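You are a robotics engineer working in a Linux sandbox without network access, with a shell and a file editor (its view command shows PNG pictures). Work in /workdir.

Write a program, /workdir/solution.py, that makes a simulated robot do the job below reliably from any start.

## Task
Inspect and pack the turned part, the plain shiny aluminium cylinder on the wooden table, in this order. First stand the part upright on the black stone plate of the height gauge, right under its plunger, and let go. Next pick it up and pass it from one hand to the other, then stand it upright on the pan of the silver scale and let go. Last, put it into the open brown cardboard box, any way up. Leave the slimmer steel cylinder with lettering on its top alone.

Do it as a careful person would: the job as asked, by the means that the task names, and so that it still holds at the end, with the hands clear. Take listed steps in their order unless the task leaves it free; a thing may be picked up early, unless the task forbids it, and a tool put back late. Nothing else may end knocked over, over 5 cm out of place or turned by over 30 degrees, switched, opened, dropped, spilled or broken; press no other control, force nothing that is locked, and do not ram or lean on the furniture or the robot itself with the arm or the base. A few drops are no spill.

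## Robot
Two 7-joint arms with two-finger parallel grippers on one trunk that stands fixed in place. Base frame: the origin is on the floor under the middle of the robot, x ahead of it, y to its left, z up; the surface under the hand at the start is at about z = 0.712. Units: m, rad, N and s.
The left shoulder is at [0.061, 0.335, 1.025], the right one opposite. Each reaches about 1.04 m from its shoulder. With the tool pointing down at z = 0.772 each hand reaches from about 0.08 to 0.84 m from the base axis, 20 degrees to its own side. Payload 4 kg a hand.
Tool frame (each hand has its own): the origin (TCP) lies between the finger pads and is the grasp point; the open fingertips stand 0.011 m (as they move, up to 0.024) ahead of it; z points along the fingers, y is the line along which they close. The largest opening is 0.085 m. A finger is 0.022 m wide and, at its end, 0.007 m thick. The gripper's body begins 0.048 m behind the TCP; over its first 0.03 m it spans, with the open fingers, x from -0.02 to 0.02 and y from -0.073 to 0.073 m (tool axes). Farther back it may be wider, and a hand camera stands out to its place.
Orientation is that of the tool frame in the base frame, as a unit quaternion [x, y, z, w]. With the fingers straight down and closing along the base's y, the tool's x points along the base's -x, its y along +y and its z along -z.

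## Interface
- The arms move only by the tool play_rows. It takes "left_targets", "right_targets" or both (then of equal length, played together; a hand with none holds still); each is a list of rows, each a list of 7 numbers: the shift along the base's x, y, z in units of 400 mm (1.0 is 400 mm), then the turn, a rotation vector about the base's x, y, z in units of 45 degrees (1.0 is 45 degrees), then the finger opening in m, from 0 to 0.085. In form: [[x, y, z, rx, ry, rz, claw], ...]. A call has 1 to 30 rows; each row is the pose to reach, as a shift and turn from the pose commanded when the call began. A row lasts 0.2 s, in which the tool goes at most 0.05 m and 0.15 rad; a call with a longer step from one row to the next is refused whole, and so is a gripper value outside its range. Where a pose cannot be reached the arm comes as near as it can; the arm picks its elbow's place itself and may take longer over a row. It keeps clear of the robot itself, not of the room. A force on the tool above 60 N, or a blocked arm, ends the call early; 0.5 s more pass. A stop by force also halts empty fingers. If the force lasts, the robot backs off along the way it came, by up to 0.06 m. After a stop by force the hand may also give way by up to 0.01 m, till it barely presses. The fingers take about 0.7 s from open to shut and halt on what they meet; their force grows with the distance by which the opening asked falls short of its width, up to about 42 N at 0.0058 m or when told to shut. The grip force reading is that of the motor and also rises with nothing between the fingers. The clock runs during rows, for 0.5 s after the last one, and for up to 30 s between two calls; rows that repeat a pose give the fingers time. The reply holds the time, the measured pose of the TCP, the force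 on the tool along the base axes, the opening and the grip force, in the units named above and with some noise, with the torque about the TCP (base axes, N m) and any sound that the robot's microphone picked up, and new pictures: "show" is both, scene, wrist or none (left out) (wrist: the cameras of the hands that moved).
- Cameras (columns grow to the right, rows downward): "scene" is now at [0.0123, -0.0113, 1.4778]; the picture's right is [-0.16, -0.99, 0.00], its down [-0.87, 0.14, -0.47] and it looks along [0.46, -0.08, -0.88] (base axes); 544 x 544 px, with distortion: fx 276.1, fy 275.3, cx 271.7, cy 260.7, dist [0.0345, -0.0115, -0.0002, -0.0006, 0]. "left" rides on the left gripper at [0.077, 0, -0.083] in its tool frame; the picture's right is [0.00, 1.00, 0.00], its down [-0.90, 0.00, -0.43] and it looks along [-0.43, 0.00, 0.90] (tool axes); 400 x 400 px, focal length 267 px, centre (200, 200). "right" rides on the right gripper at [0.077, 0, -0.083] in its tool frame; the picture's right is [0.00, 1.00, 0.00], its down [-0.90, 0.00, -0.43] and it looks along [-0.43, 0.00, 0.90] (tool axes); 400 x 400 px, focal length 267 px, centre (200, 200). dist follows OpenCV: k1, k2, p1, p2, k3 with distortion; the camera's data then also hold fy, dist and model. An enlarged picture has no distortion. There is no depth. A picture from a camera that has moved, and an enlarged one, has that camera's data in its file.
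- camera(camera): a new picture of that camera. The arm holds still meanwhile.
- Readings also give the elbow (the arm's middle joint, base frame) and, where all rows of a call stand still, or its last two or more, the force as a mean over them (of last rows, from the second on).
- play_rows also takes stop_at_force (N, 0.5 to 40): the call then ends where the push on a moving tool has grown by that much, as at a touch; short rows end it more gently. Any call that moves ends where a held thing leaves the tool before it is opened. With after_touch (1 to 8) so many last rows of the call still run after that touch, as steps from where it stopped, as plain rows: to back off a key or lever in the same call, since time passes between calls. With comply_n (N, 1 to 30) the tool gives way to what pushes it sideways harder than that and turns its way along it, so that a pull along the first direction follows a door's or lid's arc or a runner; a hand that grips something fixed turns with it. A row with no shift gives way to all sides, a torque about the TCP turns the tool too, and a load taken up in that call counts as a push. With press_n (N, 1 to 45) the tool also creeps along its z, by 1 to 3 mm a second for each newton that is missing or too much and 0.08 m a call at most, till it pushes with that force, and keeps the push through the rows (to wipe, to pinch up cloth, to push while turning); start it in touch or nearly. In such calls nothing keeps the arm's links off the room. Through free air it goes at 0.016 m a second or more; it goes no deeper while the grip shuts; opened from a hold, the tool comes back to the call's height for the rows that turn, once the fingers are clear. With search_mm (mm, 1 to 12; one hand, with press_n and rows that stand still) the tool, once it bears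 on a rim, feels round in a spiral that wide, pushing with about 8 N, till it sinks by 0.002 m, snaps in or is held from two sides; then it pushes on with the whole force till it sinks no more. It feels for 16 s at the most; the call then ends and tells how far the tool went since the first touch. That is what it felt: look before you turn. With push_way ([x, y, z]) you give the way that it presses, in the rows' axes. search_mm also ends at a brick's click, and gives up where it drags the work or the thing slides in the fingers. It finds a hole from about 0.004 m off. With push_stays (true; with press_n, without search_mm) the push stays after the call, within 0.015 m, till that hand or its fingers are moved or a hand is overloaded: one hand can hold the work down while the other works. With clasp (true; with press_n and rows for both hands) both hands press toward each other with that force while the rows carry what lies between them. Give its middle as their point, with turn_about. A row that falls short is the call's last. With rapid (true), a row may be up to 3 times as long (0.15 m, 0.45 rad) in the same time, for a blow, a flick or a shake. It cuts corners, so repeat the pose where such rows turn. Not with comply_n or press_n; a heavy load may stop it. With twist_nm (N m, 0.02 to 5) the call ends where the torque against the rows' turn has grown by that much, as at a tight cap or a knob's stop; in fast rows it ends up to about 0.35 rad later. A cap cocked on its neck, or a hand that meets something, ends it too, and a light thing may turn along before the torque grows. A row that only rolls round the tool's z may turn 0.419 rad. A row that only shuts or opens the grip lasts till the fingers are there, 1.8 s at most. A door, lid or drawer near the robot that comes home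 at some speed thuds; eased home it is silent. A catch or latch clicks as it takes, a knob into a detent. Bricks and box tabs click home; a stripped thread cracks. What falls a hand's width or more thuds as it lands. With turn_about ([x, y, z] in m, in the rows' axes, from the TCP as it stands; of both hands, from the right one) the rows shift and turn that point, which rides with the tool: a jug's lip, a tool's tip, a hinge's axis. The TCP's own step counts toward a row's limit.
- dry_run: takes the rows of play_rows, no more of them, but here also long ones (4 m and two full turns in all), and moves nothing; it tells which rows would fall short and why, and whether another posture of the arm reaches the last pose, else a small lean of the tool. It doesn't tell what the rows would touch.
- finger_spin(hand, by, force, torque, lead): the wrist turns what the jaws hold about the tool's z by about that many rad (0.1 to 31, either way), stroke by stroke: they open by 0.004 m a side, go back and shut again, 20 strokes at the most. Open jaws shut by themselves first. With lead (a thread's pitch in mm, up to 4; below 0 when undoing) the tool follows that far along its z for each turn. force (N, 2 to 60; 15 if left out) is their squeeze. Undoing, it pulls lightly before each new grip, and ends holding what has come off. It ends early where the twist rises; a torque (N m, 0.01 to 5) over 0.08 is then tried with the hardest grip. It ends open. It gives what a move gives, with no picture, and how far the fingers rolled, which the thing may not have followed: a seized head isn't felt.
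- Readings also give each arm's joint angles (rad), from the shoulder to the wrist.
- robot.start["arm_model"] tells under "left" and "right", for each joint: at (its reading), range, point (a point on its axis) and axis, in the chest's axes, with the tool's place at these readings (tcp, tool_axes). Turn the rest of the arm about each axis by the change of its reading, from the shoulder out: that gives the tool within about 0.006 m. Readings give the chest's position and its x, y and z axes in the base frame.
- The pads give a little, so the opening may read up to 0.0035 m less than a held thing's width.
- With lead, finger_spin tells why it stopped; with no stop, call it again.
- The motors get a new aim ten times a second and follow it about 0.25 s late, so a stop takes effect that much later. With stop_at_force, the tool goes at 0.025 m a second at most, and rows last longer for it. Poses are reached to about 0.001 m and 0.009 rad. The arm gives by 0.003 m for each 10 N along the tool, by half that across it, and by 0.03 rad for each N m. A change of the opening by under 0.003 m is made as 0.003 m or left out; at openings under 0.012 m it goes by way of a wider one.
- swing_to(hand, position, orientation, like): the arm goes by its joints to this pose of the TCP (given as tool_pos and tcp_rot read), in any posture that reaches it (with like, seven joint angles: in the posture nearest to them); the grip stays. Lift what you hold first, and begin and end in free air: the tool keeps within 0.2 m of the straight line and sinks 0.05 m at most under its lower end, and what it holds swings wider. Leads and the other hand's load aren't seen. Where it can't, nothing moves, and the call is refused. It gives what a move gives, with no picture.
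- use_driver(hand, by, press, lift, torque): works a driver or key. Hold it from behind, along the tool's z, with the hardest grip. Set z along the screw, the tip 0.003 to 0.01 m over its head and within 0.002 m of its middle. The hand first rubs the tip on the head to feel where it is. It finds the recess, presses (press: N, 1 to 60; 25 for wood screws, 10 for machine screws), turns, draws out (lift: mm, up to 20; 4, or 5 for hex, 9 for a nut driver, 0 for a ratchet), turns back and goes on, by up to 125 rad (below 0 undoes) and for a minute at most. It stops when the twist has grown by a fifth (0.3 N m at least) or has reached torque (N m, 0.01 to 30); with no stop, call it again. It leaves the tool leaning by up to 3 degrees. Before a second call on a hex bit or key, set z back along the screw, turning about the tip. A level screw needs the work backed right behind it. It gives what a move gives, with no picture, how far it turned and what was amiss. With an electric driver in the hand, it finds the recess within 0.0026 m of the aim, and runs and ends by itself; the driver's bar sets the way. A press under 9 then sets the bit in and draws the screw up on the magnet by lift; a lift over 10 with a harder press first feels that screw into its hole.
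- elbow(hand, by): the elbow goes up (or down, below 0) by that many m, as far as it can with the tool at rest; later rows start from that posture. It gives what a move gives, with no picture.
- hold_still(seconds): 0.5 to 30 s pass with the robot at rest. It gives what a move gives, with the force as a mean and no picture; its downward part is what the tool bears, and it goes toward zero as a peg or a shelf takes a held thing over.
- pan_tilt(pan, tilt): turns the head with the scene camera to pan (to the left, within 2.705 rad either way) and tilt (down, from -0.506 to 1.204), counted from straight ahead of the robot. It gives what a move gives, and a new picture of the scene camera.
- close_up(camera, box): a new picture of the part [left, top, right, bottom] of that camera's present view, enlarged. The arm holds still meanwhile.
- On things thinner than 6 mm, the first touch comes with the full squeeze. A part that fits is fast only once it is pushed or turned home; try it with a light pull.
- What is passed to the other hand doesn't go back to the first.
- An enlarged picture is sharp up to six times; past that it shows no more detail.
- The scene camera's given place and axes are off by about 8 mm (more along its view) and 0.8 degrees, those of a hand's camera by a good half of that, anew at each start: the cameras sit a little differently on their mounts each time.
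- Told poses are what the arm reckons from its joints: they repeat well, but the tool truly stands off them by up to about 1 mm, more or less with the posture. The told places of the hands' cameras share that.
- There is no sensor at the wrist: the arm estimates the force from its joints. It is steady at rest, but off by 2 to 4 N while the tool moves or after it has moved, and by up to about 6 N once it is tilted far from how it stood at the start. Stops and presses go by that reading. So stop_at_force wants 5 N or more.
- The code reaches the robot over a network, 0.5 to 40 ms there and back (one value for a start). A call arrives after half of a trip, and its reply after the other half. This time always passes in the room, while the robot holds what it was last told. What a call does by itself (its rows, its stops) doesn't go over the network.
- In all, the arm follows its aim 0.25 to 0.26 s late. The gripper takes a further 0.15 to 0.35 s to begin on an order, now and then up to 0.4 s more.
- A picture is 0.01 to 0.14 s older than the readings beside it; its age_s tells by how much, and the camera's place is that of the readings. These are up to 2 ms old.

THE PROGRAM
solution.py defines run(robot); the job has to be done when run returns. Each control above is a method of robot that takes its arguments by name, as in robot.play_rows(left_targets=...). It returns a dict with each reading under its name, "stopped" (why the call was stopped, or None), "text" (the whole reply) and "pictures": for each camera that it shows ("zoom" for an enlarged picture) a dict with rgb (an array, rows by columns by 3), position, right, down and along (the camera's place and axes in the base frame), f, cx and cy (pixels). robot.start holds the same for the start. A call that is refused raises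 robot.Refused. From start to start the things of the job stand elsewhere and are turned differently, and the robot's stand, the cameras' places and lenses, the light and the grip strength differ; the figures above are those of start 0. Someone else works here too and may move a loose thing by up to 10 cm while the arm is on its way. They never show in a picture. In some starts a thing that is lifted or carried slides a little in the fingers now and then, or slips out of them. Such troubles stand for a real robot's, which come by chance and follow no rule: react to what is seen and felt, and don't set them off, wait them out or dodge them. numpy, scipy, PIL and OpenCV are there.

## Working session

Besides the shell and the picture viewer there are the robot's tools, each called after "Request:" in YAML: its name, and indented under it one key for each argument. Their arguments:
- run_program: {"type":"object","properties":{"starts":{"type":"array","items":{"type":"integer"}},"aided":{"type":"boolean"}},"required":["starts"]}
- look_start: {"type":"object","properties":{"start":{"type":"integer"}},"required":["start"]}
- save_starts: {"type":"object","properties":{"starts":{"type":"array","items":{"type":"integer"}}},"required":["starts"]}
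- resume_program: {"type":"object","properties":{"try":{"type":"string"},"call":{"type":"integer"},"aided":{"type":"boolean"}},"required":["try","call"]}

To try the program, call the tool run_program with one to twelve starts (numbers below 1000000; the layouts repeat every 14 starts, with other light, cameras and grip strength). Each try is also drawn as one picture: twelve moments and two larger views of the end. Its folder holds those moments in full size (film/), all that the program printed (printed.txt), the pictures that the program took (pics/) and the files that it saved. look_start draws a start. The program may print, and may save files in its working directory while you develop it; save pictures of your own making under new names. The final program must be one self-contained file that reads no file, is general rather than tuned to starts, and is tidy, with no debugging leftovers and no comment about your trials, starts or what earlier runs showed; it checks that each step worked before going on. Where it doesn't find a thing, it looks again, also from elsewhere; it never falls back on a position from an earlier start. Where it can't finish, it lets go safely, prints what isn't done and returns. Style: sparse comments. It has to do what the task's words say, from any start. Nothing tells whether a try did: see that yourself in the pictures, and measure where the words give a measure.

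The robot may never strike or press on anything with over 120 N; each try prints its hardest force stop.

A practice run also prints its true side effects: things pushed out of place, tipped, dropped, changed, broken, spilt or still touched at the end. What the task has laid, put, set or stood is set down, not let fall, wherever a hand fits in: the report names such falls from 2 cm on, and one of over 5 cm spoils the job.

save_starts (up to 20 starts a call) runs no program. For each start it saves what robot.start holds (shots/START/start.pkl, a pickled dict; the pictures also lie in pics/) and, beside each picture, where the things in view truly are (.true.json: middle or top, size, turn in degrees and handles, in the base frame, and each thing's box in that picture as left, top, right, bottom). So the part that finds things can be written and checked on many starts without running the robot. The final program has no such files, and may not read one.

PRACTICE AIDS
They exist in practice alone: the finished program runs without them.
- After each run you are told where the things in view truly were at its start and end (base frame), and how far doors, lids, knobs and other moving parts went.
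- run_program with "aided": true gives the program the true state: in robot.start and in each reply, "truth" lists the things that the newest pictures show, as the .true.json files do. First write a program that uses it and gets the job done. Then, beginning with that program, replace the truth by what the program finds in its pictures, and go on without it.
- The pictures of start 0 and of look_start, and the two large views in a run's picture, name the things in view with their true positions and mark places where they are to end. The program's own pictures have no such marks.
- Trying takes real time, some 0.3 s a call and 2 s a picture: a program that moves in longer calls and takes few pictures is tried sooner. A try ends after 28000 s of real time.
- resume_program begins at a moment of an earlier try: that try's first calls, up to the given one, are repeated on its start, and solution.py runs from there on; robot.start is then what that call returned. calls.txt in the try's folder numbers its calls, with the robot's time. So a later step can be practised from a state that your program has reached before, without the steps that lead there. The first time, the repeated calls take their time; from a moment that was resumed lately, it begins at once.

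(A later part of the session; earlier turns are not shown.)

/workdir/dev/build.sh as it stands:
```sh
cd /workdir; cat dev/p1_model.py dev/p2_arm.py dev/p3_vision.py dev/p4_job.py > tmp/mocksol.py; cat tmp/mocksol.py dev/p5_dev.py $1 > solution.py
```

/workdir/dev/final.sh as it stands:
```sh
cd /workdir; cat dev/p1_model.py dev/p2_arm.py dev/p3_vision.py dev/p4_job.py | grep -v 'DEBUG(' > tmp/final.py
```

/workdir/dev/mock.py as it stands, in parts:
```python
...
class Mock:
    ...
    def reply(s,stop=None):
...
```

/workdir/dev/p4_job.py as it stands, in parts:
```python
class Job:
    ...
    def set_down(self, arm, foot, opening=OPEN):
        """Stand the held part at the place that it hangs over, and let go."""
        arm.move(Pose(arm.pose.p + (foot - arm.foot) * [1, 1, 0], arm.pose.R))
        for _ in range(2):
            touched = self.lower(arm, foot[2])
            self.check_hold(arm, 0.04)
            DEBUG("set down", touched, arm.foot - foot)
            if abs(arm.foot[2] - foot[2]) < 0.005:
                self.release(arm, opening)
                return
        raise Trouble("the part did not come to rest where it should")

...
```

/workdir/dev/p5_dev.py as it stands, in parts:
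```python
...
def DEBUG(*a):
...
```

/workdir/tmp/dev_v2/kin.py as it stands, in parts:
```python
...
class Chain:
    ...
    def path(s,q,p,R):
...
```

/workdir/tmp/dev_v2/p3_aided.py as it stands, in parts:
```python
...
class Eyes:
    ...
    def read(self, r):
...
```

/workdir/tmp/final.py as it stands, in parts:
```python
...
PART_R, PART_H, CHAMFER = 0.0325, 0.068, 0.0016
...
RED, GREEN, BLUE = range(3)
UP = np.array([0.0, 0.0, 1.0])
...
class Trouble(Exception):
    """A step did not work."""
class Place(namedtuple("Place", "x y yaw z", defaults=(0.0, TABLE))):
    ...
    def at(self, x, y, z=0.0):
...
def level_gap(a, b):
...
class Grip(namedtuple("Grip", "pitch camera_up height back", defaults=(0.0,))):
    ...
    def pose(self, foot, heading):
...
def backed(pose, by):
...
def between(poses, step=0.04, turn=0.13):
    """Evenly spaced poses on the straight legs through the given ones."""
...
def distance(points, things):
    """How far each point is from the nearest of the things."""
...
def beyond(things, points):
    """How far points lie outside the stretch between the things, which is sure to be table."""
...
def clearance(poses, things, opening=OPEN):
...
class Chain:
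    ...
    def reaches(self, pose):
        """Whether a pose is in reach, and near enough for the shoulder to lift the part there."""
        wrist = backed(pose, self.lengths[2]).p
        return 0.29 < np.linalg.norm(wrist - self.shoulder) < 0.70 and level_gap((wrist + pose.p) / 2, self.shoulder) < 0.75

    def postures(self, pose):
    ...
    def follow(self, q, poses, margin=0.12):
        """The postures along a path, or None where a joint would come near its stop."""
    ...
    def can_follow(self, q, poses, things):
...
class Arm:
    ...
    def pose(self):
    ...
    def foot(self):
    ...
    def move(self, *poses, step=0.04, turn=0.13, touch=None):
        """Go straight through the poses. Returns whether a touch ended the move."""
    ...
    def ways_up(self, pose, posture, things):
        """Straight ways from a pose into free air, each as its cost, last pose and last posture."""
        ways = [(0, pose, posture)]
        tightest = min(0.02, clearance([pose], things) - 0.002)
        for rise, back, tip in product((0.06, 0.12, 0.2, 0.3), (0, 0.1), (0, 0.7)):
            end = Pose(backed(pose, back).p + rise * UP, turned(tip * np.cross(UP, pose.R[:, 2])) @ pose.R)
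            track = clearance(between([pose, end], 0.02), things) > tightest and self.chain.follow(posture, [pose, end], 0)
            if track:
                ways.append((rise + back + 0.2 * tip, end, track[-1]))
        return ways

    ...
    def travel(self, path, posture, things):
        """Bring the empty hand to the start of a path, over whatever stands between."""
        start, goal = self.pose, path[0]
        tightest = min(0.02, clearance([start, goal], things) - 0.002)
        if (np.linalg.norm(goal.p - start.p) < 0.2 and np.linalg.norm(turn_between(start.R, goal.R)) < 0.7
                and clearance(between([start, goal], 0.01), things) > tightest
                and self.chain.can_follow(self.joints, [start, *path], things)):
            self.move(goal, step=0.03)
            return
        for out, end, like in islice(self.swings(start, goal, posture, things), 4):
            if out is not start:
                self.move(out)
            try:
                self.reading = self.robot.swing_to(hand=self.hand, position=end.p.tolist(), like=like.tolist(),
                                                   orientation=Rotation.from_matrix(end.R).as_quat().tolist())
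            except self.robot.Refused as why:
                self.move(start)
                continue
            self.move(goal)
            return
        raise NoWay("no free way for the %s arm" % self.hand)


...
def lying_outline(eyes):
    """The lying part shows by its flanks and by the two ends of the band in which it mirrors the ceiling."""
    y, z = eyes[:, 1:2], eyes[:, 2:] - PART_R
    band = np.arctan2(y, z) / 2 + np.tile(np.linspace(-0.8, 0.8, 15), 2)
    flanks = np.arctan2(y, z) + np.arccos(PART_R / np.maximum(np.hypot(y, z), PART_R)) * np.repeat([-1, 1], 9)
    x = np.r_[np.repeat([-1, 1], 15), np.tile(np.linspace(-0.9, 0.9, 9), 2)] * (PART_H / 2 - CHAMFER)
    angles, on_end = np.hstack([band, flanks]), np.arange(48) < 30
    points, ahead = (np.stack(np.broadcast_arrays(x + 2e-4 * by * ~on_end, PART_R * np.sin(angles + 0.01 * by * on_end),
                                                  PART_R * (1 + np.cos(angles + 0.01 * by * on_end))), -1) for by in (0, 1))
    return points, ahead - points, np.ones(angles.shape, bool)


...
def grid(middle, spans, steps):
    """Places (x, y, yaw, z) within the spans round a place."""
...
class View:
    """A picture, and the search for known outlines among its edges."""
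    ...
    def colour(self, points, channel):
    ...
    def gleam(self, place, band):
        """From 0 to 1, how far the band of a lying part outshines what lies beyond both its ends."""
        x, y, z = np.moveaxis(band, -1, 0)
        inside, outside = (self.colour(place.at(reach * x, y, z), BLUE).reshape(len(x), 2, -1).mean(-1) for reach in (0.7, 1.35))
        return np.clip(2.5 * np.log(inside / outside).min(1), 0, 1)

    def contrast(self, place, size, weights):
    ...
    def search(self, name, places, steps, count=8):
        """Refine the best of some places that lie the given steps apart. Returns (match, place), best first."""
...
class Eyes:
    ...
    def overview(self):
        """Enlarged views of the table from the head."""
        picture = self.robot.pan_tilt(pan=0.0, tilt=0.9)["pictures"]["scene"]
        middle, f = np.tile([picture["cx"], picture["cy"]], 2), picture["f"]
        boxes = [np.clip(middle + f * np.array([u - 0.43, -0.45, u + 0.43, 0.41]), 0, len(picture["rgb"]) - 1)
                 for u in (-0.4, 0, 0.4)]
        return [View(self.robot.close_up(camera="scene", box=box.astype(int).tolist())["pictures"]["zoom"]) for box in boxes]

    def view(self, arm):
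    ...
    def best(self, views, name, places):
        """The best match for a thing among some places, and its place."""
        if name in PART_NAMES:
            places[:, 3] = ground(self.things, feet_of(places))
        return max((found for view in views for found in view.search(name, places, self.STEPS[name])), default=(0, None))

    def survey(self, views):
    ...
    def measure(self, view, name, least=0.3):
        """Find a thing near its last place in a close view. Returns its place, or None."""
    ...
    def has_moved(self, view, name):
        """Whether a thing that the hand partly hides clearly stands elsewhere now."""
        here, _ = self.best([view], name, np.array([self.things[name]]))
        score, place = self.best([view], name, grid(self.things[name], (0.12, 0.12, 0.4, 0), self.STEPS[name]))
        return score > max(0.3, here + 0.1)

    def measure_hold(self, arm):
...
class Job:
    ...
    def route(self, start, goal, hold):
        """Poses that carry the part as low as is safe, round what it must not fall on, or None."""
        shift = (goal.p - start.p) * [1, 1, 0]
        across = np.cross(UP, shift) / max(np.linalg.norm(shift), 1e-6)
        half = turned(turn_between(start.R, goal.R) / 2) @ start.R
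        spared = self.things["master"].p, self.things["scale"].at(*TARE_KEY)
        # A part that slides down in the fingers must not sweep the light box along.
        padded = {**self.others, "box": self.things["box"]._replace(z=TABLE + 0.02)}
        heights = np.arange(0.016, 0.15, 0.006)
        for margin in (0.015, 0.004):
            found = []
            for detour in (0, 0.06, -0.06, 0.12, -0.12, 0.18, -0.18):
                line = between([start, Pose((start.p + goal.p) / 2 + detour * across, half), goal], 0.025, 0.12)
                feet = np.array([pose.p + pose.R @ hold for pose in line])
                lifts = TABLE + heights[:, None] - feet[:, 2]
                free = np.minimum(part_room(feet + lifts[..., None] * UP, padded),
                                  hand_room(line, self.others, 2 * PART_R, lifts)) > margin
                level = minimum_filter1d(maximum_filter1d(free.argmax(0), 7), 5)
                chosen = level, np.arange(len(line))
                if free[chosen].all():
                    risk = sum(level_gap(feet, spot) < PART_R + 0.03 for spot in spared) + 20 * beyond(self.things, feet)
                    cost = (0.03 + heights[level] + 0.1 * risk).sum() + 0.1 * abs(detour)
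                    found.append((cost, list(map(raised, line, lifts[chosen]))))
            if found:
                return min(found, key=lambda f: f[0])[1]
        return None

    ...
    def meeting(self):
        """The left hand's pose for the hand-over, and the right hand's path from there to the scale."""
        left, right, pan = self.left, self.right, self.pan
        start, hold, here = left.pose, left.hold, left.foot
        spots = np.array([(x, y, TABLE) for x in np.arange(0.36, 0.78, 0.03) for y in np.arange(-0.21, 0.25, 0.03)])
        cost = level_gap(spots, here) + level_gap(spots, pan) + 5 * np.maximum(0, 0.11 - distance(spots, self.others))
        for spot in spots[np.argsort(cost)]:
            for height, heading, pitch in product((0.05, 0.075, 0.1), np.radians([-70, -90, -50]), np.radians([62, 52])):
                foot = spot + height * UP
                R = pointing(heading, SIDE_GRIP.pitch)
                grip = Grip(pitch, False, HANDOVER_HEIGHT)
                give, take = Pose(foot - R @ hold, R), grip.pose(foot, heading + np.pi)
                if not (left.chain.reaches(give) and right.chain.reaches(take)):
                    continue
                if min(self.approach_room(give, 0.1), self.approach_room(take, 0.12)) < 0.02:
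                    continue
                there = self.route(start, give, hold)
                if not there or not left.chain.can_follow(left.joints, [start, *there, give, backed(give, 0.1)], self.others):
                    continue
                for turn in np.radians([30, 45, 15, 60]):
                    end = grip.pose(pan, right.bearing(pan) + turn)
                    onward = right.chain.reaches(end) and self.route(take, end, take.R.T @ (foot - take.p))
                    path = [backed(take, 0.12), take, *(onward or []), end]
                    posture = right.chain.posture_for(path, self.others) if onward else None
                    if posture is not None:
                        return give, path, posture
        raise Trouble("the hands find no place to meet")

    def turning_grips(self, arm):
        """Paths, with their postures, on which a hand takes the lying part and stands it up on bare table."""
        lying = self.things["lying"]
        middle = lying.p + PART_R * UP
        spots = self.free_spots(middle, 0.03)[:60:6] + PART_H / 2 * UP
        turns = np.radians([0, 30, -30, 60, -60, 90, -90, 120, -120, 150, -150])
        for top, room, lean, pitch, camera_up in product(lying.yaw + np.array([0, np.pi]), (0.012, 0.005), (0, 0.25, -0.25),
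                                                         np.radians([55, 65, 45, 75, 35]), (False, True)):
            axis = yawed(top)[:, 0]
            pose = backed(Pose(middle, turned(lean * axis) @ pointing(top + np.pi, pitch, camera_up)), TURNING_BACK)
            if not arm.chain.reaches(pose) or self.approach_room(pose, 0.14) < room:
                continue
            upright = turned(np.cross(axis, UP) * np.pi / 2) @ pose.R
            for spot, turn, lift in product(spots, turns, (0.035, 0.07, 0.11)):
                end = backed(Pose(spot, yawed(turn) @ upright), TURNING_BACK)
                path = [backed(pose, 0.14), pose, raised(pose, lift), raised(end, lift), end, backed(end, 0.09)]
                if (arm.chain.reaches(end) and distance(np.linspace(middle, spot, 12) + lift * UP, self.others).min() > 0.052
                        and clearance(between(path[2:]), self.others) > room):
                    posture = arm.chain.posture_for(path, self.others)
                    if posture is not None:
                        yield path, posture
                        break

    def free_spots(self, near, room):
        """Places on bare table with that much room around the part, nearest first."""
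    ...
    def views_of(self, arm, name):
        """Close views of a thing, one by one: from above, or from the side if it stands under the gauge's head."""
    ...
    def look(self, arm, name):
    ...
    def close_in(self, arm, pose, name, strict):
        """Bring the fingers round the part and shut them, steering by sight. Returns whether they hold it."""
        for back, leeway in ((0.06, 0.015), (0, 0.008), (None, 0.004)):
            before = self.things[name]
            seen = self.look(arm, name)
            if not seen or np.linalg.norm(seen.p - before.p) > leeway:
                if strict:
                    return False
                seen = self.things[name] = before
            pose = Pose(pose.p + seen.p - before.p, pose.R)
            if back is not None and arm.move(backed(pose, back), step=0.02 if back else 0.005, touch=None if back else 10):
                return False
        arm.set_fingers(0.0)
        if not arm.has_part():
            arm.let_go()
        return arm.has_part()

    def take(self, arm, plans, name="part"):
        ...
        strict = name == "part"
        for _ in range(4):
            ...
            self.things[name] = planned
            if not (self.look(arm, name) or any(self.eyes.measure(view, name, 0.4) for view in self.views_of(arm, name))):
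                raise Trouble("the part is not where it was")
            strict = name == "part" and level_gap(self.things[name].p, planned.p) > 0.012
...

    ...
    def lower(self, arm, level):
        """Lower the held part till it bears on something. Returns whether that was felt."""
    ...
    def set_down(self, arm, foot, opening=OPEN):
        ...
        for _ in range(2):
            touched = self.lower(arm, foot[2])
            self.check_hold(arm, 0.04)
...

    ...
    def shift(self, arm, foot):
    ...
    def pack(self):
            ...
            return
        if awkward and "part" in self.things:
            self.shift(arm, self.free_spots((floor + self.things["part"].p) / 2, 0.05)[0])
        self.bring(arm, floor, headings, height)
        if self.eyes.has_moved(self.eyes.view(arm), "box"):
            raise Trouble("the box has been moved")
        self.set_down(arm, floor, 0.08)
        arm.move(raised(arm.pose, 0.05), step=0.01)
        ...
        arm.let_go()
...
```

```bash
cd /workdir; python3 - <<'EOF'
def sub(f,pairs):
    s=open(f).read()
    for a,b in pairs:
        assert s.count(a)==1,(f,a,s.count(a)); s=s.replace(a,b)
    open(f,'w').write(s)
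sub('dev/p1_model.py',[('''        return 0.29 < np.linalg.norm(wrist - self.shoulder) < 0.70 and level_gap((wrist + pose.p) / 2, self.shoulder) < 0.75
''','''        stretch = level_gap((wrist + pose.p) / 2, self.shoulder)
        return 0.29 < np.linalg.norm(wrist - self.shoulder) < 0.70 and stretch < 0.75
''')])
sub('dev/p2_arm.py',[('''            track = clearance(between([pose, end], 0.02), things) > tightest and self.chain.follow(posture, [pose, end], 0)
''','''            free = clearance(between([pose, end], 0.02), things) > tightest
            track = free and self.chain.follow(posture, [pose, end], 0)
'''),('''            except self.robot.Refused as why:
                DEBUG("refused", why)
''','''            except self.robot.Refused:
                DEBUG("refused")
''')])
sub('dev/p3_vision.py',[('''    points, ahead = (np.stack(np.broadcast_arrays(x + 2e-4 * by * ~on_end, PART_R * np.sin(angles + 0.01 * by * on_end),
                                                  PART_R * (1 + np.cos(angles + 0.01 * by * on_end))), -1) for by in (0, 1))
''','''    points, ahead = (np.stack(np.broadcast_arrays(along, PART_R * np.sin(round_), PART_R * (1 + np.cos(round_))), -1)
                     for along, round_ in ((x, angles), (x + 2e-4 * ~on_end, angles + 0.01 * on_end)))
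'''.replace('round_','angle')),
('''        inside, outside = (self.colour(place.at(reach * x, y, z), BLUE).reshape(len(x), 2, -1).mean(-1) for reach in (0.7, 1.35))
''','''        inside, outside = (self.colour(place.at(reach * x, y, z), BLUE).reshape(len(x), 2, -1).mean(-1)
                           for reach in (0.7, 1.35))
'''),
('''        return [View(self.robot.close_up(camera="scene", box=box.astype(int).tolist())["pictures"]["zoom"]) for box in boxes]
''','''        replies = (self.robot.close_up(camera="scene", box=box.astype(int).tolist()) for box in boxes)
        return [View(reply["pictures"]["zoom"]) for reply in replies]
'''),
('''        return max((found for view in views for found in view.search(name, places, self.STEPS[name])), default=(0, None))
''','''        found = [fit for view in views for fit in view.search(name, places, self.STEPS[name])]
        return max(found, default=(0, None))
'''),
('''        score, place = self.best([view], name, grid(self.things[name], (0.12, 0.12, 0.4, 0), self.STEPS[name]))
        DEBUG("has moved", name, round(here, 2), round(score, 2), place and place.p - self.things[name].p)
''','''        score, _ = self.best([view], name, grid(self.things[name], (0.12, 0.12, 0.4, 0), self.STEPS[name]))
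        DEBUG("has moved", name, round(here, 2), round(score, 2))
''')])
sub('dev/p4_job.py',[('''                    risk = sum(level_gap(feet, spot) < PART_R + 0.03 for spot in spared) + 20 * beyond(self.things, feet)
''','''                    risk = sum(level_gap(feet, spot) < PART_R + 0.03 for spot in spared)
                    risk = risk + 20 * beyond(self.things, feet)
'''),
('''        for spot in spots[np.argsort(cost)]:
            for height, heading, pitch in product((0.05, 0.075, 0.1), np.radians([-70, -90, -50]), np.radians([62, 52])):
''','''        stances = list(product((0.05, 0.075, 0.1), np.radians([-70, -90, -50]), np.radians([62, 52])))
        for spot in spots[np.argsort(cost)]:
            for height, heading, pitch in stances:
'''),
('''                if not there or not left.chain.can_follow(left.joints, [start, *there, give, backed(give, 0.1)], self.others):
''','''                away = backed(give, 0.1)
                if not there or not left.chain.can_follow(left.joints, [start, *there, give, away], self.others):
'''),
('''        for top, room, lean, pitch, camera_up in product(lying.yaw + np.array([0, np.pi]), (0.012, 0.005), (0, 0.25, -0.25),
                                                         np.radians([55, 65, 45, 75, 35]), (False, True)):
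''','''        tops, pitches = lying.yaw + np.array([0, np.pi]), np.radians([55, 65, 45, 75, 35])
        for top, room, lean, pitch, camera_up in product(tops, (0.012, 0.005), (0, 0.25, -0.25), pitches, (False, True)):
'''),
('''                if (arm.chain.reaches(end) and distance(np.linspace(middle, spot, 12) + lift * UP, self.others).min() > 0.052
                        and clearance(between(path[2:]), self.others) > room):
''','''                if (arm.chain.reaches(end)
                        and distance(np.linspace(middle, spot, 12) + lift * UP, self.others).min() > 0.052
                        and clearance(between(path[2:]), self.others) > room):
'''),
('''            if back is not None and arm.move(backed(pose, back), step=0.02 if back else 0.005, touch=None if back else 10):
                return False
''','''            if back:
                arm.move(backed(pose, back), step=0.02)
            elif back == 0 and arm.move(pose, step=0.005, touch=10):
                return False
'''),
('''            if not (self.look(arm, name) or any(self.eyes.measure(view, name, 0.4) for view in self.views_of(arm, name))):
''','''            closer_looks = (self.eyes.measure(view, name, 0.4) for view in self.views_of(arm, name))
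            if not (self.look(arm, name) or any(closer_looks)):
'''),
('''        if awkward and "part" in self.things:
            self.shift(arm, self.free_spots((floor + self.things["part"].p) / 2, 0.05)[0])
''','''        if awkward and "part" in self.things:
            spots = self.free_spots((floor + self.things["part"].p) / 2, 0.05)
            if not len(spots):
                raise Trouble("no room to take the part anew")
            self.shift(arm, spots[0])
''')])
EOF
sh dev/final.sh; awk 'length>120' tmp/final.py; python3 - <<'EOF'
import ast,collections
src=open('/workdir/tmp/final.py').read(); t=ast.parse(src)
loads=collections.Counter([n.id for n in ast.walk(t) if isinstance(n,ast.Name) and isinstance(n.ctx,ast.Load)]+[n.attr for n in ast.walk(t) if isinstance(n,ast.Attribute) and isinstance(n.ctx,ast.Load)])
for n in ast.walk(t):
    if isinstance(n,(ast.FunctionDef,ast.ClassDef)) and not loads[n.name] and not n.name.startswith('__'): print('unused def',n.name)
    if isinstance(n,ast.alias) and not loads[n.asname or n.name]: print('unused import',n.name)
    if isinstance(n,ast.Attribute) and isinstance(n.ctx,ast.Store) and not loads[n.attr]: print('unused attr',n.attr)
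    if isinstance(n,ast.FunctionDef):
        l={x.id for x in ast.walk(n) if isinstance(x,ast.Name) and isinstance(x.ctx,ast.Load)}
        for x in ast.walk(n):
            if isinstance(x,ast.Name) and isinstance(x.ctx,ast.Store) and x.id not in l and x.id!='_': print('unused local',n.name,x.id)
        for a in n.args.args:
            if a.arg not in l and a.arg!='self': print('unused arg',n.name,a.arg)
for n in t.body:
    if isinstance(n,ast.Assign):
        for x in ast.walk(n):
            if isinstance(x,ast.Name) and isinstance(x.ctx,ast.Store) and not loads[x.id]: print('unused global',x.id)
EOF
sed -n 715,760p tmp/final.py
```

```text
        for top, room, lean, pitch, camera_up in product(tops, (0.012, 0.005), (0, 0.25, -0.25), pitches, (False, True)):
unused def run
unused local set_down touched
        self.over_pan = None
        self.lost = False

    @property
    def others(self):
        return {name: place for name, place in self.things.items() if name not in PART_NAMES}

    @property
    def part_names(self):
        return [name for name in PART_NAMES if name in self.things]

    @property
    def pan(self):
        """The middle of the scale's pan, or a little nearer where the arm would have to stretch."""
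        middle = self.things["scale"].at(*PAN, SCALE[2])
        way = (self.right.chain.shoulder - middle) * [1, 1, 0]
        far = np.linalg.norm(way)
        return middle + way / far * np.clip(far - 0.812, 0, 0.025)

    # Planning

    def route(self, start, goal, hold):
        """Poses that carry the part as low as is safe, round what it must not fall on, or None."""
        shift = (goal.p - start.p) * [1, 1, 0]
        across = np.cross(UP, shift) / max(np.linalg.norm(shift), 1e-6)
        half = turned(turn_between(start.R, goal.R) / 2) @ start.R
        spared = self.things["master"].p, self.things["scale"].at(*TARE_KEY)
        # A part that slides down in the fingers must not sweep the light box along.
        padded = {**self.others, "box": self.things["box"]._replace(z=TABLE + 0.02)}
        heights = np.arange(0.016, 0.15, 0.006)
        for margin in (0.015, 0.004):
            found = []
            for detour in (0, 0.06, -0.06, 0.12, -0.12, 0.18, -0.18):
                line = between([start, Pose((start.p + goal.p) / 2 + detour * across, half), goal], 0.025, 0.12)
                feet = np.array([pose.p + pose.R @ hold for pose in line])
                lifts = TABLE + heights[:, None] - feet[:, 2]
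                free = np.minimum(part_room(feet + lifts[..., None] * UP, padded),
                                  hand_room(line, self.others, 2 * PART_R, lifts)) > margin
                level = minimum_filter1d(maximum_filter1d(free.argmax(0), 7), 5)
                chosen = level, np.arange(len(line))
                if free[chosen].all():
                    risk = sum(level_gap(feet, spot) < PART_R + 0.03 for spot in spared)
                    risk = risk + 20 * beyond(self.things, feet)
                    cost = (0.03 + heights[level] + 0.1 * risk).sum() + 0.1 * abs(detour)
                    found.append((cost, list(map(raised, line, lifts[chosen]))))
            if found:
```

```bash
cd /workdir; python3 - <<'EOF'
def sub(f,pairs):
    s=open(f).read()
    for a,b in pairs:
        assert s.count(a)==1,(f,a,s.count(a)); s=s.replace(a,b)
    open(f,'w').write(s)
sub('dev/p4_job.py',[("touched = self.lower(arm, foot[2])","self.lower(arm, foot[2])"),('DEBUG("set down", touched, ','DEBUG("set down", '),
('''        tops, pitches = lying.yaw + np.array([0, np.pi]), np.radians([55, 65, 45, 75, 35])
        for top, room, lean, pitch, camera_up in product(tops, (0.012, 0.005), (0, 0.25, -0.25), pitches, (False, True)):
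''','''        tops, leans, pitches = lying.yaw + np.array([0, np.pi]), (0, 0.25, -0.25), np.radians([55, 65, 45, 75, 35])
        for top, room, lean, pitch, camera_up in product(tops, (0.012, 0.005), leans, pitches, (False, True)):
''')])
EOF
sh dev/build.sh; sh dev/final.sh; awk 'length>120' tmp/final.py; export OMP_NUM_THREADS=1; (python3 dev/mock.py 0 14 -q > tmp/o0 & python3 dev/mock.py 14 28 -q -d > tmp/o1; wait); cat tmp/o0 tmp/o1 | cut -c1-300; python3 - <<'EOF'
exec(open('/workdir/dev/vlib.py').read())
import importlib.util
spec=importlib.util.spec_from_file_location('B','/workdir/tmp/mocksol_before.py'); B=importlib.util.module_from_spec(spec); spec.loader.exec_module(B)
e=np.random.default_rng(0).normal(size=(5,3))*0.3
print([np.abs(a.astype(float)-b).max() for a,b in zip(lying_outline(e),B.lying_outline(e))])
EOF
cp tmp/final.py solution.py; python3 -c "import ast;ast.parse(open('solution.py').read())"; grep -c -i "debug\|pickle\|open(\|truth" solution.py
```

```text
[np.float64(0.0), np.float64(0.0), np.float64(0.0)]
0
```

Request:
run_program:
  starts: [101,102,103,104,105,106,107,108,109,110,111,112]

```text
start 101: the program ran to its end; ended at 265 s after 152 calls; force stops 0; side effects: none; picture: runs/025_start101/film.png
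truly, at the start (base frame, m): turned aluminium part middle [0.375, 0.069, 0.746], turned 5.0 degrees; measuring spot top [0.705, 0.236, 0.752], turned 180.0 degrees; bench scale pan top [0.69, -0.182, 0.73], turned 180.0 degrees; small shipping box middle [0.442, -0.278, 0.751], turned -157.0 degrees; zero button middle [0.692, 0.248, 0.89], slid to -0.0 (shut 0.0, open 0.004); gauge plunger middle [0.71, 0.236, 0.831], slid to -0.0 (shut 0.0, open 0.01); height gauge middle [0.67, 0.236, 0.832], turned 180.0 degrees; steel setting master middle [0.35, 0.216, 0.746], turned 180.0 degrees; bench scale tare button middle [0.635, -0.078, 0.731], slid to -0.0 (shut 0.0, open 0.002)
truly, at the end (base frame, m): turned aluminium part middle [0.443, -0.278, 0.75], turned -172.0 degrees; measuring spot top [0.705, 0.236, 0.752], turned 180.0 degrees; bench scale pan top [0.69, -0.182, 0.73], turned 180.0 degrees; small shipping box middle [0.442, -0.278, 0.751], turned -157.0 degrees; steel setting master middle [0.35, 0.216, 0.746], turned 180.0 degrees
truly, parts that move: zero button slides from 0 (shut) to 4 (open) mm: -0 at the start, -0 to -0 on the way, -0 at the end; gauge plunger slides from 0 (shut) to 10 (open) mm: -0 at the start, -0 to 0.8 on the way, -0 at the end; bench scale tare button slides from 0 (shut) to 2 (open) mm: -0 at the start, -0 to -0 on the way, -0 at the end
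Done.

start 102: the program ran to its end; ended at 248 s after 154 calls; force stops 0; side effects: none; picture: runs/025_start102/film.png
truly, at the start (base frame, m): turned aluminium part middle [0.418, -0.076, 0.746], turned 132.0 degrees; measuring spot top [0.685, 0.22, 0.752], turned 180.0 degrees; bench scale pan top [0.67, -0.198, 0.73], turned 180.0 degrees; small shipping box middle [0.425, -0.354, 0.751], turned -23.0 degrees; steel setting master middle [0.33, 0.2, 0.746], turned 180.0 degrees; zero button middle [0.672, 0.232, 0.89], slid to -0.0 (shut 0.0, open 0.004); gauge plunger middle [0.69, 0.22, 0.831], slid to -0.0 (shut 0.0, open 0.01); bench scale tare button middle [0.615, -0.094, 0.731], slid to -0.0 (shut 0.0, open 0.002); height gauge middle [0.65, 0.22, 0.832], turned 180.0 degrees
truly, at the end (base frame, m): turned aluminium part middle [0.425, -0.356, 0.75], turned 65.0 degrees; measuring spot top [0.685, 0.22, 0.752], turned 180.0 degrees; bench scale pan top [0.67, -0.198, 0.73], turned 180.0 degrees; small shipping box middle [0.425, -0.354, 0.751], turned -23.0 degrees
truly, parts that move: zero button slides from 0 (shut) to 4 (open) mm: -0 at the start, -0 to -0 on the way, -0 at the end; gauge plunger slides from 0 (shut) to 10 (open) mm: -0 at the start, -0 to 0.8 on the way, -0 at the end; bench scale tare button slides from 0 (shut) to 2 (open) mm: -0 at the start, -0 to -0 on the way, -0 at the end
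Done.

start 103: the program ran to its end; ended at 265 s after 160 calls; force stops 0; side effects: none; picture: runs/025_start103/film.png
truly, at the start (base frame, m): turned aluminium part middle [0.555, 0.156, 0.746], turned 138.0 degrees; measuring spot top [0.855, 0.374, 0.752], turned 180.0 degrees; bench scale pan top [0.84, -0.044, 0.73], turned 180.0 degrees; small shipping box middle [0.446, -0.223, 0.751], turned -128.0 degrees; steel setting master middle [0.5, 0.354, 0.746], turned 180.0 degrees; gauge plunger middle [0.86, 0.374, 0.831], slid to -0.0 (shut 0.0, open 0.01); bench scale tare button middle [0.785, 0.06, 0.731], slid to -0.0 (shut 0.0, open 0.002); height gauge middle [0.82, 0.374, 0.832], turned 180.0 degrees
truly, at the end (base frame, m): turned aluminium part middle [0.447, -0.224, 0.75], turned -31.0 degrees; measuring spot top [0.855, 0.374, 0.752], turned 180.0 degrees; bench scale pan top [0.84, -0.044, 0.73], turned 180.0 degrees; small shipping box middle [0.446, -0.223, 0.751], turned -128.0 degrees; steel setting master middle [0.5, 0.354, 0.746], turned 180.0 degrees
truly, parts that move: gauge plunger slides from 0 (shut) to 10 (open) mm: -0 at the start, -0 to 0.8 on the way, -0 at the end; bench scale tare button slides from 0 (shut) to 2 (open) mm: -0 at the start, -0 to -0 on the way, -0 at the end; zero button slides from 0 (shut) to 4 (open) mm: -0 at the start, -0 to -0 on the way, -0 at the end
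Done.

start 104: the program ran to its end; ended at 265 s after 161 calls; force stops 0; side effects: none; picture: runs/025_start104/film.png
truly, at the start (base frame, m): turned aluminium part middle [0.562, 0.087, 0.746], turned -179.0 degrees; measuring spot top [0.705, 0.288, 0.752], turned 180.0 degrees; bench scale pan top [0.69, -0.13, 0.73], turned 180.0 degrees; small shipping box middle [0.398, -0.386, 0.751], turned -76.0 degrees; zero button middle [0.692, 0.3, 0.89], slid to -0.0 (shut 0.0, open 0.004); steel setting master middle [0.35, 0.268, 0.746], turned 180.0 degrees; gauge plunger middle [0.71, 0.288, 0.831], slid to -0.0 (shut 0.0, open 0.01); height gauge middle [0.67, 0.288, 0.832], turned 180.0 degrees; bench scale tare button middle [0.635, -0.026, 0.731], slid to -0.0 (shut 0.0, open 0.002)
truly, at the end (base frame, m): turned aluminium part middle [0.397, -0.383, 0.75], turned 60.0 degrees; measuring spot top [0.705, 0.288, 0.752], turned 180.0 degrees; bench scale pan top [0.69, -0.13, 0.73], turned 180.0 degrees; small shipping box middle [0.398, -0.386, 0.751], turned -76.0 degrees; steel setting master middle [0.35, 0.268, 0.746], turned 180.0 degrees
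truly, parts that move: zero button slides from 0 (shut) to 4 (open) mm: -0 at the start, -0 to -0 on the way, -0 at the end; gauge plunger slides from 0 (shut) to 10 (open) mm: -0 at the start, -0 to 0.8 on the way, -0 at the end; bench scale tare button slides from 0 (shut) to 2 (open) mm: -0 at the start, -0 to -0 on the way, -0 at the end
Done.

start 105: the program ran to its end; ended at 254 s after 161 calls; force stops 0; side effects: none; picture: runs/025_start105/film.png
truly, at the start (base frame, m): turned aluminium part middle [0.497, -0.051, 0.746], turned -179.0 degrees; measuring spot top [0.724, 0.12, 0.752], turned 180.0 degrees; bench scale pan top [0.709, -0.298, 0.73], turned 180.0 degrees; small shipping box middle [0.383, -0.327, 0.751], turned 91.0 degrees; zero button middle [0.711, 0.132, 0.89], slid to -0.0 (shut 0.0, open 0.004); steel setting master middle [0.369, 0.1, 0.746], turned 180.0 degrees; gauge plunger middle [0.729, 0.12, 0.831], slid to -0.0 (shut 0.0, open 0.01); bench scale tare button middle [0.654, -0.194, 0.731], slid to -0.0 (shut 0.0, open 0.002); bench scale middle [0.709, -0.28, 0.721], turned 180.0 degrees; height gauge middle [0.689, 0.12, 0.832], turned 180.0 degrees
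truly, at the end (base frame, m): turned aluminium part middle [0.384, -0.328, 0.75], turned 72.0 degrees; measuring spot top [0.724, 0.12, 0.752], turned 180.0 degrees; bench scale pan top [0.709, -0.298, 0.73], turned 180.0 degrees; small shipping box middle [0.383, -0.327, 0.751], turned 91.0 degrees
truly, parts that move: zero button slides from 0 (shut) to 4 (open) mm: -0 at the start, -0 to -0 on the way, -0 at the end; gauge plunger slides from 0 (shut) to 10 (open) mm: -0 at the start, -0 to 0.8 on the way, -0 at the end; bench scale tare button slides from 0 (shut) to 2 (open) mm: -0 at the start, -0 to -0 on the way, -0 at the end
Done.

start 106: the program ran to its end; ended at 243 s after 155 calls; force stops 0; side effects: none; picture: runs/025_start106/film.png
truly, at the start (base frame, m): turned aluminium part middle [0.726, -0.092, 0.746], turned -146.0 degrees; measuring spot top [0.887, 0.22, 0.752], turned 180.0 degrees; bench scale pan top [0.872, -0.198, 0.73], turned 180.0 degrees; small shipping box middle [0.441, -0.146, 0.751], turned -172.0 degrees; steel setting master middle [0.532, 0.2, 0.746], turned 180.0 degrees
truly, at the end (base frame, m): turned aluminium part middle [0.439, -0.146, 0.75], turned -157.0 degrees; measuring spot top [0.887, 0.22, 0.752], turned 180.0 degrees; bench scale pan top [0.872, -0.198, 0.73], turned 180.0 degrees; small shipping box middle [0.441, -0.146, 0.751], turned -172.0 degrees
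truly, parts that move: bench scale tare button slides from 0 (shut) to 2 (open) mm: -0 at the start, -0 to -0 on the way, -0 at the end; gauge plunger slides from 0 (shut) to 10 (open) mm: -0 at the start, -0 to 0.8 on the way, -0 at the end; zero button slides from 0 (shut) to 4 (open) mm: -0 at the start, -0 to -0 on the way, -0 at the end
Done.

start 107: the program ran to its end; ended at 238 s after 151 calls; force stops 0; side effects: none; picture: runs/025_start107/film.png
truly, at the start (base frame, m): turned aluminium part middle [0.389, -0.009, 0.746], turned 121.0 degrees; measuring spot top [0.755, 0.098, 0.752], turned 180.0 degrees; bench scale pan top [0.74, -0.32, 0.73], turned 180.0 degrees; small shipping box middle [0.445, -0.276, 0.751], turned -63.0 degrees; steel setting master middle [0.4, 0.078, 0.746], turned 180.0 degrees; zero button middle [0.742, 0.11, 0.89], slid to -0.0 (shut 0.0, open 0.004); gauge plunger middle [0.76, 0.098, 0.831], slid to -0.0 (shut 0.0, open 0.01); height gauge middle [0.72, 0.098, 0.832], turned 180.0 degrees; bench scale tare button middle [0.685, -0.216, 0.731], slid to -0.0 (shut 0.0, open 0.002); bench scale middle [0.74, -0.302, 0.721], turned 180.0 degrees
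truly, at the end (base frame, m): turned aluminium part middle [0.446, -0.274, 0.75], turned 41.0 degrees; measuring spot top [0.755, 0.098, 0.752], turned 180.0 degrees; bench scale pan top [0.74, -0.32, 0.73], turned 180.0 degrees; small shipping box middle [0.445, -0.276, 0.751], turned -63.0 degrees
truly, parts that move: zero button slides from 0 (shut) to 4 (open) mm: -0 at the start, -0 to -0 on the way, -0 at the end; gauge plunger slides from 0 (shut) to 10 (open) mm: -0 at the start, -0 to 0.8 on the way, -0 at the end; bench scale tare button slides from 0 (shut) to 2 (open) mm: -0 at the start, -0 to -0 on the way, -0 at the end
Done.

start 108: the program ran to its end; ended at 247 s after 154 calls; force stops 0; side effects: none; picture: runs/025_start108/film.png
truly, at the start (base frame, m): turned aluminium part middle [0.401, -0.086, 0.746], turned 76.0 degrees; measuring spot top [0.755, 0.115, 0.752], turned -180.0 degrees; bench scale pan top [0.74, -0.303, 0.73], turned 180.0 degrees; small shipping box middle [0.438, -0.324, 0.751], turned -59.0 degrees; zero button middle [0.742, 0.127, 0.89], slid to -0.0 (shut 0.0, open 0.004); gauge plunger middle [0.76, 0.115, 0.831], slid to -0.0 (shut 0.0, open 0.01); height gauge middle [0.72, 0.115, 0.832], turned -180.0 degrees; steel setting master middle [0.4, 0.095, 0.746], turned 180.0 degrees; bench scale tare button middle [0.685, -0.199, 0.731], slid to -0.0 (shut 0.0, open 0.002)
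truly, at the end (base frame, m): turned aluminium part middle [0.441, -0.321, 0.75], turned -20.0 degrees; measuring spot top [0.755, 0.115, 0.752], turned -180.0 degrees; bench scale pan top [0.74, -0.303, 0.73], turned 180.0 degrees; small shipping box middle [0.438, -0.324, 0.751], turned -59.0 degrees
truly, parts that move: zero button slides from 0 (shut) to 4 (open) mm: -0 at the start, -0 to -0 on the way, -0 at the end; gauge plunger slides from 0 (shut) to 10 (open) mm: -0 at the start, -0 to 0.8 on the way, -0 at the end; bench scale tare button slides from 0 (shut) to 2 (open) mm: -0 at the start, -0 to -0 on the way, -0 at the end
Done.

start 109: the program ran to its end; ended at 345 s after 208 calls; force stops 0; side effects: none; picture: runs/025_start109/film.png
truly, at the start (base frame, m): turned aluminium part middle [0.691, 0.118, 0.746], turned 179.0 degrees; measuring spot top [0.805, 0.252, 0.752], turned 180.0 degrees; bench scale pan top [0.79, -0.166, 0.73], turned 180.0 degrees; small shipping box middle [0.495, -0.216, 0.751], turned 173.0 degrees; steel setting master middle [0.45, 0.232, 0.746], turned 180.0 degrees; zero button middle [0.792, 0.264, 0.89], slid to -0.0 (shut 0.0, open 0.004); gauge plunger middle [0.81, 0.252, 0.831], slid to -0.0 (shut 0.0, open 0.01); height gauge middle [0.77, 0.252, 0.832], turned 180.0 degrees
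truly, at the end (base frame, m): turned aluminium part middle [0.495, -0.217, 0.75], turned 131.0 degrees; measuring spot top [0.805, 0.252, 0.752], turned 180.0 degrees; bench scale pan top [0.79, -0.166, 0.73], turned 180.0 degrees; small shipping box middle [0.495, -0.216, 0.751], turned 173.0 degrees; steel setting master middle [0.45, 0.232, 0.746], turned 180.0 degrees
truly, parts that move: zero button slides from 0 (shut) to 4 (open) mm: -0 at the start, -0 to -0 on the way, -0 at the end; gauge plunger slides from 0 (shut) to 10 (open) mm: -0 at the start, -0 to 0.8 on the way, -0 at the end; bench scale tare button slides from 0 (shut) to 2 (open) mm: -0 at the start, -0 to -0 on the way, -0 at the end
Trouble: the part has slid in the right hand
Done.

start 110: the program ran to its end; ended at 258 s after 163 calls; force stops 0; side effects: none; picture: runs/025_start110/film.png
truly, at the start (base frame, m): turned aluminium part middle [0.518, -0.075, 0.746], turned -73.0 degrees; measuring spot top [0.755, 0.214, 0.752], turned 180.0 degrees; bench scale pan top [0.74, -0.204, 0.73], turned 180.0 degrees; small shipping box middle [0.404, -0.358, 0.751], turned -160.0 degrees; zero button middle [0.742, 0.226, 0.89], slid to -0.0 (shut 0.0, open 0.004); gauge plunger middle [0.76, 0.214, 0.831], slid to -0.0 (shut 0.0, open 0.01); steel setting master middle [0.4, 0.194, 0.746], turned 180.0 degrees; height gauge middle [0.72, 0.214, 0.832], turned 180.0 degrees; bench scale tare button middle [0.685, -0.1, 0.731], slid to -0.0 (shut 0.0, open 0.002)
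truly, at the end (base frame, m): turned aluminium part middle [0.404, -0.359, 0.75], turned 91.0 degrees; measuring spot top [0.755, 0.214, 0.752], turned 180.0 degrees; bench scale pan top [0.74, -0.204, 0.73], turned 180.0 degrees; small shipping box middle [0.404, -0.358, 0.751], turned -160.0 degrees
truly, parts that move: zero button slides from 0 (shut) to 4 (open) mm: -0 at the start, -0 to -0 on the way, -0 at the end; gauge plunger slides from 0 (shut) to 10 (open) mm: -0 at the start, -0 to 0.8 on the way, -0 at the end; bench scale tare button slides from 0 (shut) to 2 (open) mm: -0 at the start, -0 to -0 on the way, -0 at the end
Done.

start 111: the program ran to its end; ended at 260 s after 161 calls; force stops 0; side effects: none; picture: runs/025_start111/film.png
truly, at the start (base frame, m): turned aluminium part middle [0.45, -0.044, 0.746], turned -140.0 degrees; measuring spot top [0.717, 0.22, 0.752], turned -180.0 degrees; bench scale pan top [0.702, -0.198, 0.73], turned 180.0 degrees; small shipping box middle [0.307, -0.445, 0.751], turned 82.0 degrees; zero button middle [0.704, 0.232, 0.89], slid to -0.0 (shut 0.0, open 0.004); gauge plunger middle [0.722, 0.22, 0.831], slid to -0.0 (shut 0.0, open 0.01); bench scale tare button middle [0.647, -0.094, 0.731], slid to -0.0 (shut 0.0, open 0.002); height gauge middle [0.682, 0.22, 0.832], turned -180.0 degrees; steel setting master middle [0.362, 0.2, 0.746], turned 180.0 degrees; bench scale middle [0.702, -0.18, 0.721], turned 180.0 degrees
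truly, at the end (base frame, m): turned aluminium part middle [0.309, -0.444, 0.75], turned -93.0 degrees; measuring spot top [0.717, 0.22, 0.752], turned -180.0 degrees; bench scale pan top [0.702, -0.198, 0.73], turned -180.0 degrees; small shipping box middle [0.307, -0.445, 0.751], turned 81.0 degrees
truly, parts that move: zero button slides from 0 (shut) to 4 (open) mm: -0 at the start, -0 to -0 on the way, -0 at the end; gauge plunger slides from 0 (shut) to 10 (open) mm: -0 at the start, -0 to 0.8 on the way, -0 at the end; bench scale tare button slides from 0 (shut) to 2 (open) mm: -0 at the start, -0 to -0 on the way, -0 at the end
Done.

start 112: the program ran to its end; ended at 266 s after 155 calls; force stops 0; side effects: none; picture: runs/025_start112/film.png
truly, at the start (base frame, m): turned aluminium part middle [0.387, 0.115, 0.746], turned 160.0 degrees; measuring spot top [0.65, 0.32, 0.752], turned 180.0 degrees; bench scale pan top [0.635, -0.098, 0.73], turned 180.0 degrees; small shipping box middle [0.371, -0.329, 0.751], turned -114.0 degrees; steel setting master middle [0.295, 0.3, 0.746], turned 180.0 degrees; bench scale tare button middle [0.58, 0.006, 0.731], slid to -0.0 (shut 0.0, open 0.002); height gauge middle [0.615, 0.32, 0.832], turned 180.0 degrees; bench scale middle [0.635, -0.08, 0.721], turned 180.0 degrees
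truly, at the end (base frame, m): turned aluminium part middle [0.37, -0.333, 0.75], turned 29.0 degrees; measuring spot top [0.659, 0.32, 0.752], turned -180.0 degrees; bench scale pan top [0.635, -0.098, 0.73], turned 180.0 degrees; small shipping box middle [0.371, -0.329, 0.751], turned -114.0 degrees; steel setting master middle [0.295, 0.3, 0.746], turned 180.0 degrees; height gauge middle [0.624, 0.319, 0.832], turned -180.0 degrees
truly, parts that move: bench scale tare button slides from 0 (shut) to 2 (open) mm: -0 at the start, -0 to -0 on the way, -0 at the end; zero button slides from 0 (shut) to 4 (open) mm: -0 at the start, -0 to -0 on the way, -0 at the end; gauge plunger slides from 0 (shut) to 10 (open) mm: -0 at the start, -0 to 0.8 on the way, -0 at the end
Done.
```

View /workdir/runs/025_start112/film.png

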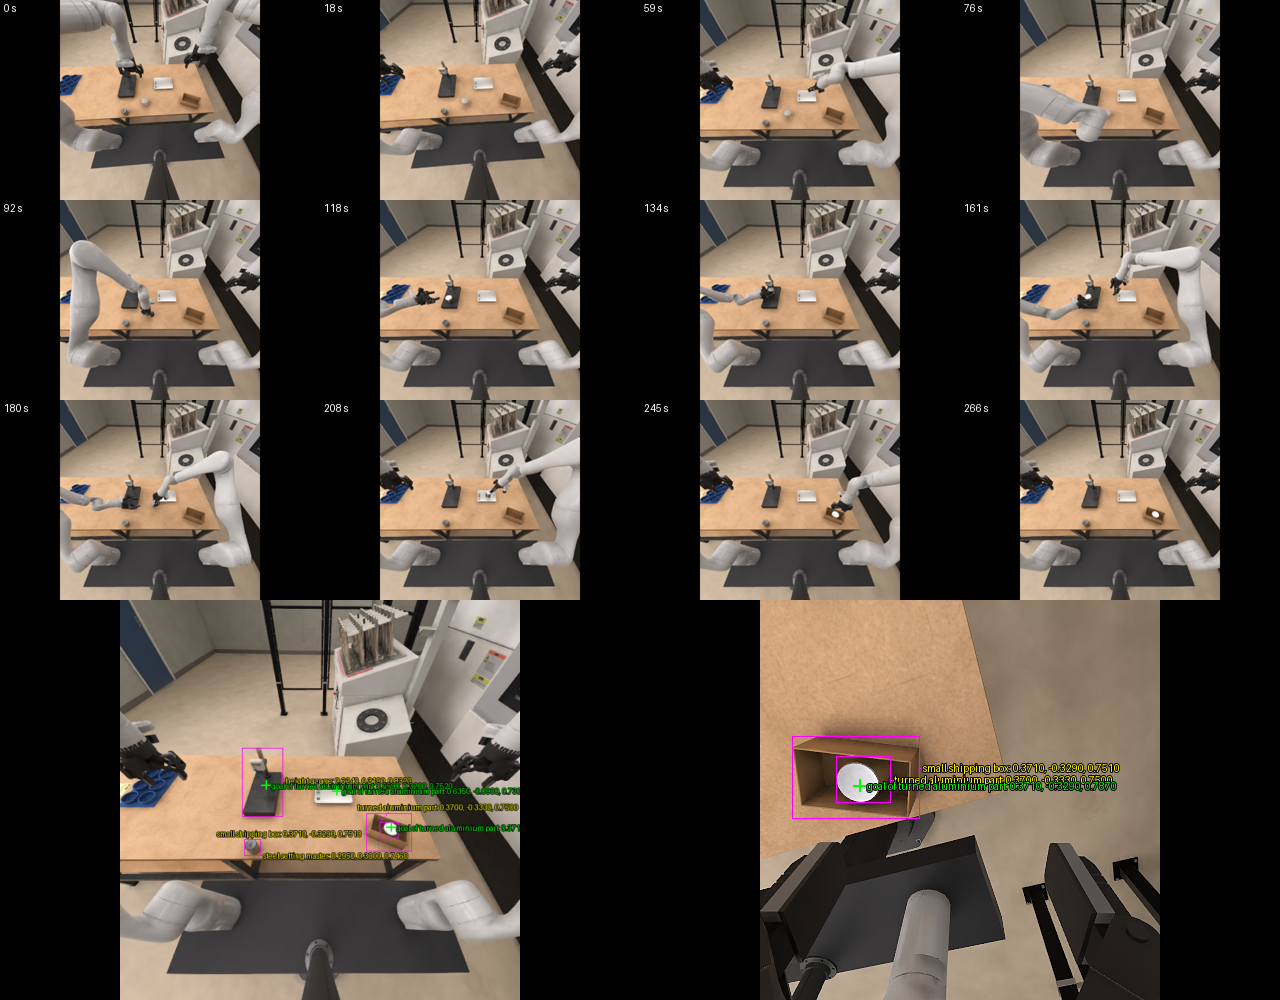

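```bash
cd /workdir; cat runs/025_start112/printed.txt; cat runs/025_start112/calls.txt | tr '\n' ';' | cut -c1-4000; echo; ls runs/025_start112/pics | tr '\n' ' '
```

```text
Done.
1 8.8 s swing_to;2 9.5 s play_rows;3 17.9 s swing_to;4 18.6 s play_rows;5 19.7 s pan_tilt;6 19.8 s close_up;7 19.9 s close_up;8 20.0 s close_up;9 49.3 s swing_to;10 50.1 s play_rows;11 50.1 s camera;12 59.1 s swing_to;13 59.8 s play_rows;14 59.8 s camera;15 63.8 s swing_to;16 64.6 s play_rows;17 68.2 s swing_to;18 68.9 s play_rows;19 68.9 s camera;20 75.5 s swing_to;21 76.4 s play_rows;22 76.5 s camera;23 78.5 s play_rows;24 78.5 s camera;25 85.8 s swing_to;26 86.5 s play_rows;27 86.5 s camera;28 88.4 s play_rows;29 88.5 s camera;30 91.7 s play_rows;31 91.8 s camera;32 94.3 s play_rows;33 95.2 s play_rows;34 95.3 s camera;35 96.5 s play_rows;36 96.6 s camera;37 98.2 s play_rows;38 98.2 s camera;39 99.7 s play_rows;40 99.8 s camera;41 100.8 s play_rows;42 100.8 s camera;43 101.8 s play_rows;44 102.9 s play_rows;45 105.1 s play_rows;46 105.2 s camera;47 106.9 s play_rows;48 108.4 s play_rows;49 110.0 s play_rows;50 118.3 s swing_to;51 119.7 s play_rows;52 119.7 s camera;53 121.0 s play_rows;54 121.0 s camera;55 124.5 s play_rows;56 124.5 s camera;57 126.6 s play_rows;58 126.6 s camera;59 132.3 s play_rows;60 134.1 s play_rows;61 135.8 s play_rows;62 137.8 s hold_still;63 137.9 s camera;64 139.3 s play_rows;65 139.3 s camera;66 140.6 s play_rows;67 140.7 s camera;68 143.9 s play_rows;69 144.0 s camera;70 146.4 s play_rows;71 146.4 s camera;72 152.9 s play_rows;73 153.0 s camera;74 158.8 s swing_to;75 159.5 s play_rows;76 161.1 s play_rows;77 161.1 s camera;78 162.2 s play_rows;79 162.3 s camera;80 163.6 s play_rows;81 163.7 s camera;82 165.0 s play_rows;83 165.0 s camera;84 165.9 s play_rows;85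 167.3 s play_rows;86 167.3 s camera;87 170.1 s play_rows;88 170.1 s camera;89 172.3 s play_rows;90 173.8 s play_rows;91 175.8 s play_rows;92 177.7 s play_rows;93 177.7 s camera;94 178.8 s play_rows;95 178.9 s camera;96 180.2 s play_rows;97 180.3 s camera;98 181.5 s play_rows;99 181.6 s camera;100 182.8 s play_rows;101 182.9 s camera;102 183.7 s play_rows;103 183.8 s camera;104 185.2 s play_rows;105 185.2 s camera;106 186.3 s play_rows;107 186.3 s camera;108 186.5 s camera;109 187.4 s play_rows;110 188.7 s play_rows;111 191.8 s play_rows;112 191.8 s camera;113 194.2 s play_rows;114 195.9 s play_rows;115 198.0 s hold_still;116 198.0 s camera;117 199.7 s play_rows;118 207.6 s swing_to;119 208.4 s play_rows;120 215.0 s swing_to;121 215.7 s play_rows;122 215.8 s camera;123 217.4 s play_rows;124 217.4 s camera;125 220.4 s play_rows;126 220.5 s camera;127 222.3 s play_rows;128 223.1 s play_rows;129 223.2 s camera;130 225.2 s play_rows;131 225.2 s camera;132 226.9 s play_rows;133 226.9 s camera;134 228.2 s play_rows;135 228.3 s camera;136 230.3 s play_rows;137 230.4 s camera;138 230.6 s camera;139 232.3 s play_rows;140 237.3 s play_rows;141 239.2 s play_rows;142 239.2 s camera;143 240.9 s play_rows;144 242.6 s play_rows;145 243.8 s play_rows;146 245.3 s play_rows;147 252.6 s swing_to;148 253.4 s play_rows;149 253.4 s camera;150 254.8 s play_rows;151 255.9 s play_rows;152 257.1 s play_rows;153 258.2 s play_rows;154 264.8 s swing_to;155 265.5 s play_rows;

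000_left.json 000_left.png 000_right.json 000_right.png 000_scene.json 000_scene.png 007_scene.json 007_scene.png 008_zoom.json 008_zoom.png 009_zoom.json 009_zoom.png 010_zoom.json 010_zoom.png 014_right.json 014_right.png 018_right.json 018_right.png 024_left.json 024_left.png 028_left.json 028_left.png 030_left.json 030_left.png 034_left.json 034_left.png 036_left.json 036_left.png 039_left.json 039_left.png 042_left.json 042_left.png 044_left.json 044_left.png 047_left.json 047_left.png 049_left.json 049_left.png 051_left.json 051_left.png 056_left.json 056_left.png 063_left.json 063_left.png 065_left.json 065_left.png 067_left.json 067_left.png 070_left.json 070_left.png 076_left.json 076_left.png 078_left.json 078_left.png 080_left.json 080_left.png 083_left.json 083_left.png 085_left.json 085_left.png 088_left.json 088_left.png 093_left.json 093_left.png 095_left.json 095_left.png 097_left.json 097_left.png 099_left.json 099_left.png 102_left.json 102_left.png 105_left.json 105_left.png 110_right.json 110_right.png 112_right.json 112_right.png 115_right.json 115_right.png 117_right.json 117_right.png 119_right.json 119_right.png 121_right.json 121_right.png 123_right.json 123_right.png 125_right.json 125_right.png 126_right.json 126_right.png 131_right.json 131_right.png 135_right.json 135_right.png 142_right.json 142_right.png 144_right.json 144_right.png 147_right.json 147_right.png 150_right.json 150_right.png 152_right.json 152_right.png 154_right.json 154_right.png 156_right.json 156_right.png 158_right.json 158_right.png 159_right.json 159_right.png 164_right.json 164_right.png 172_right.json 172_right.png 
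```

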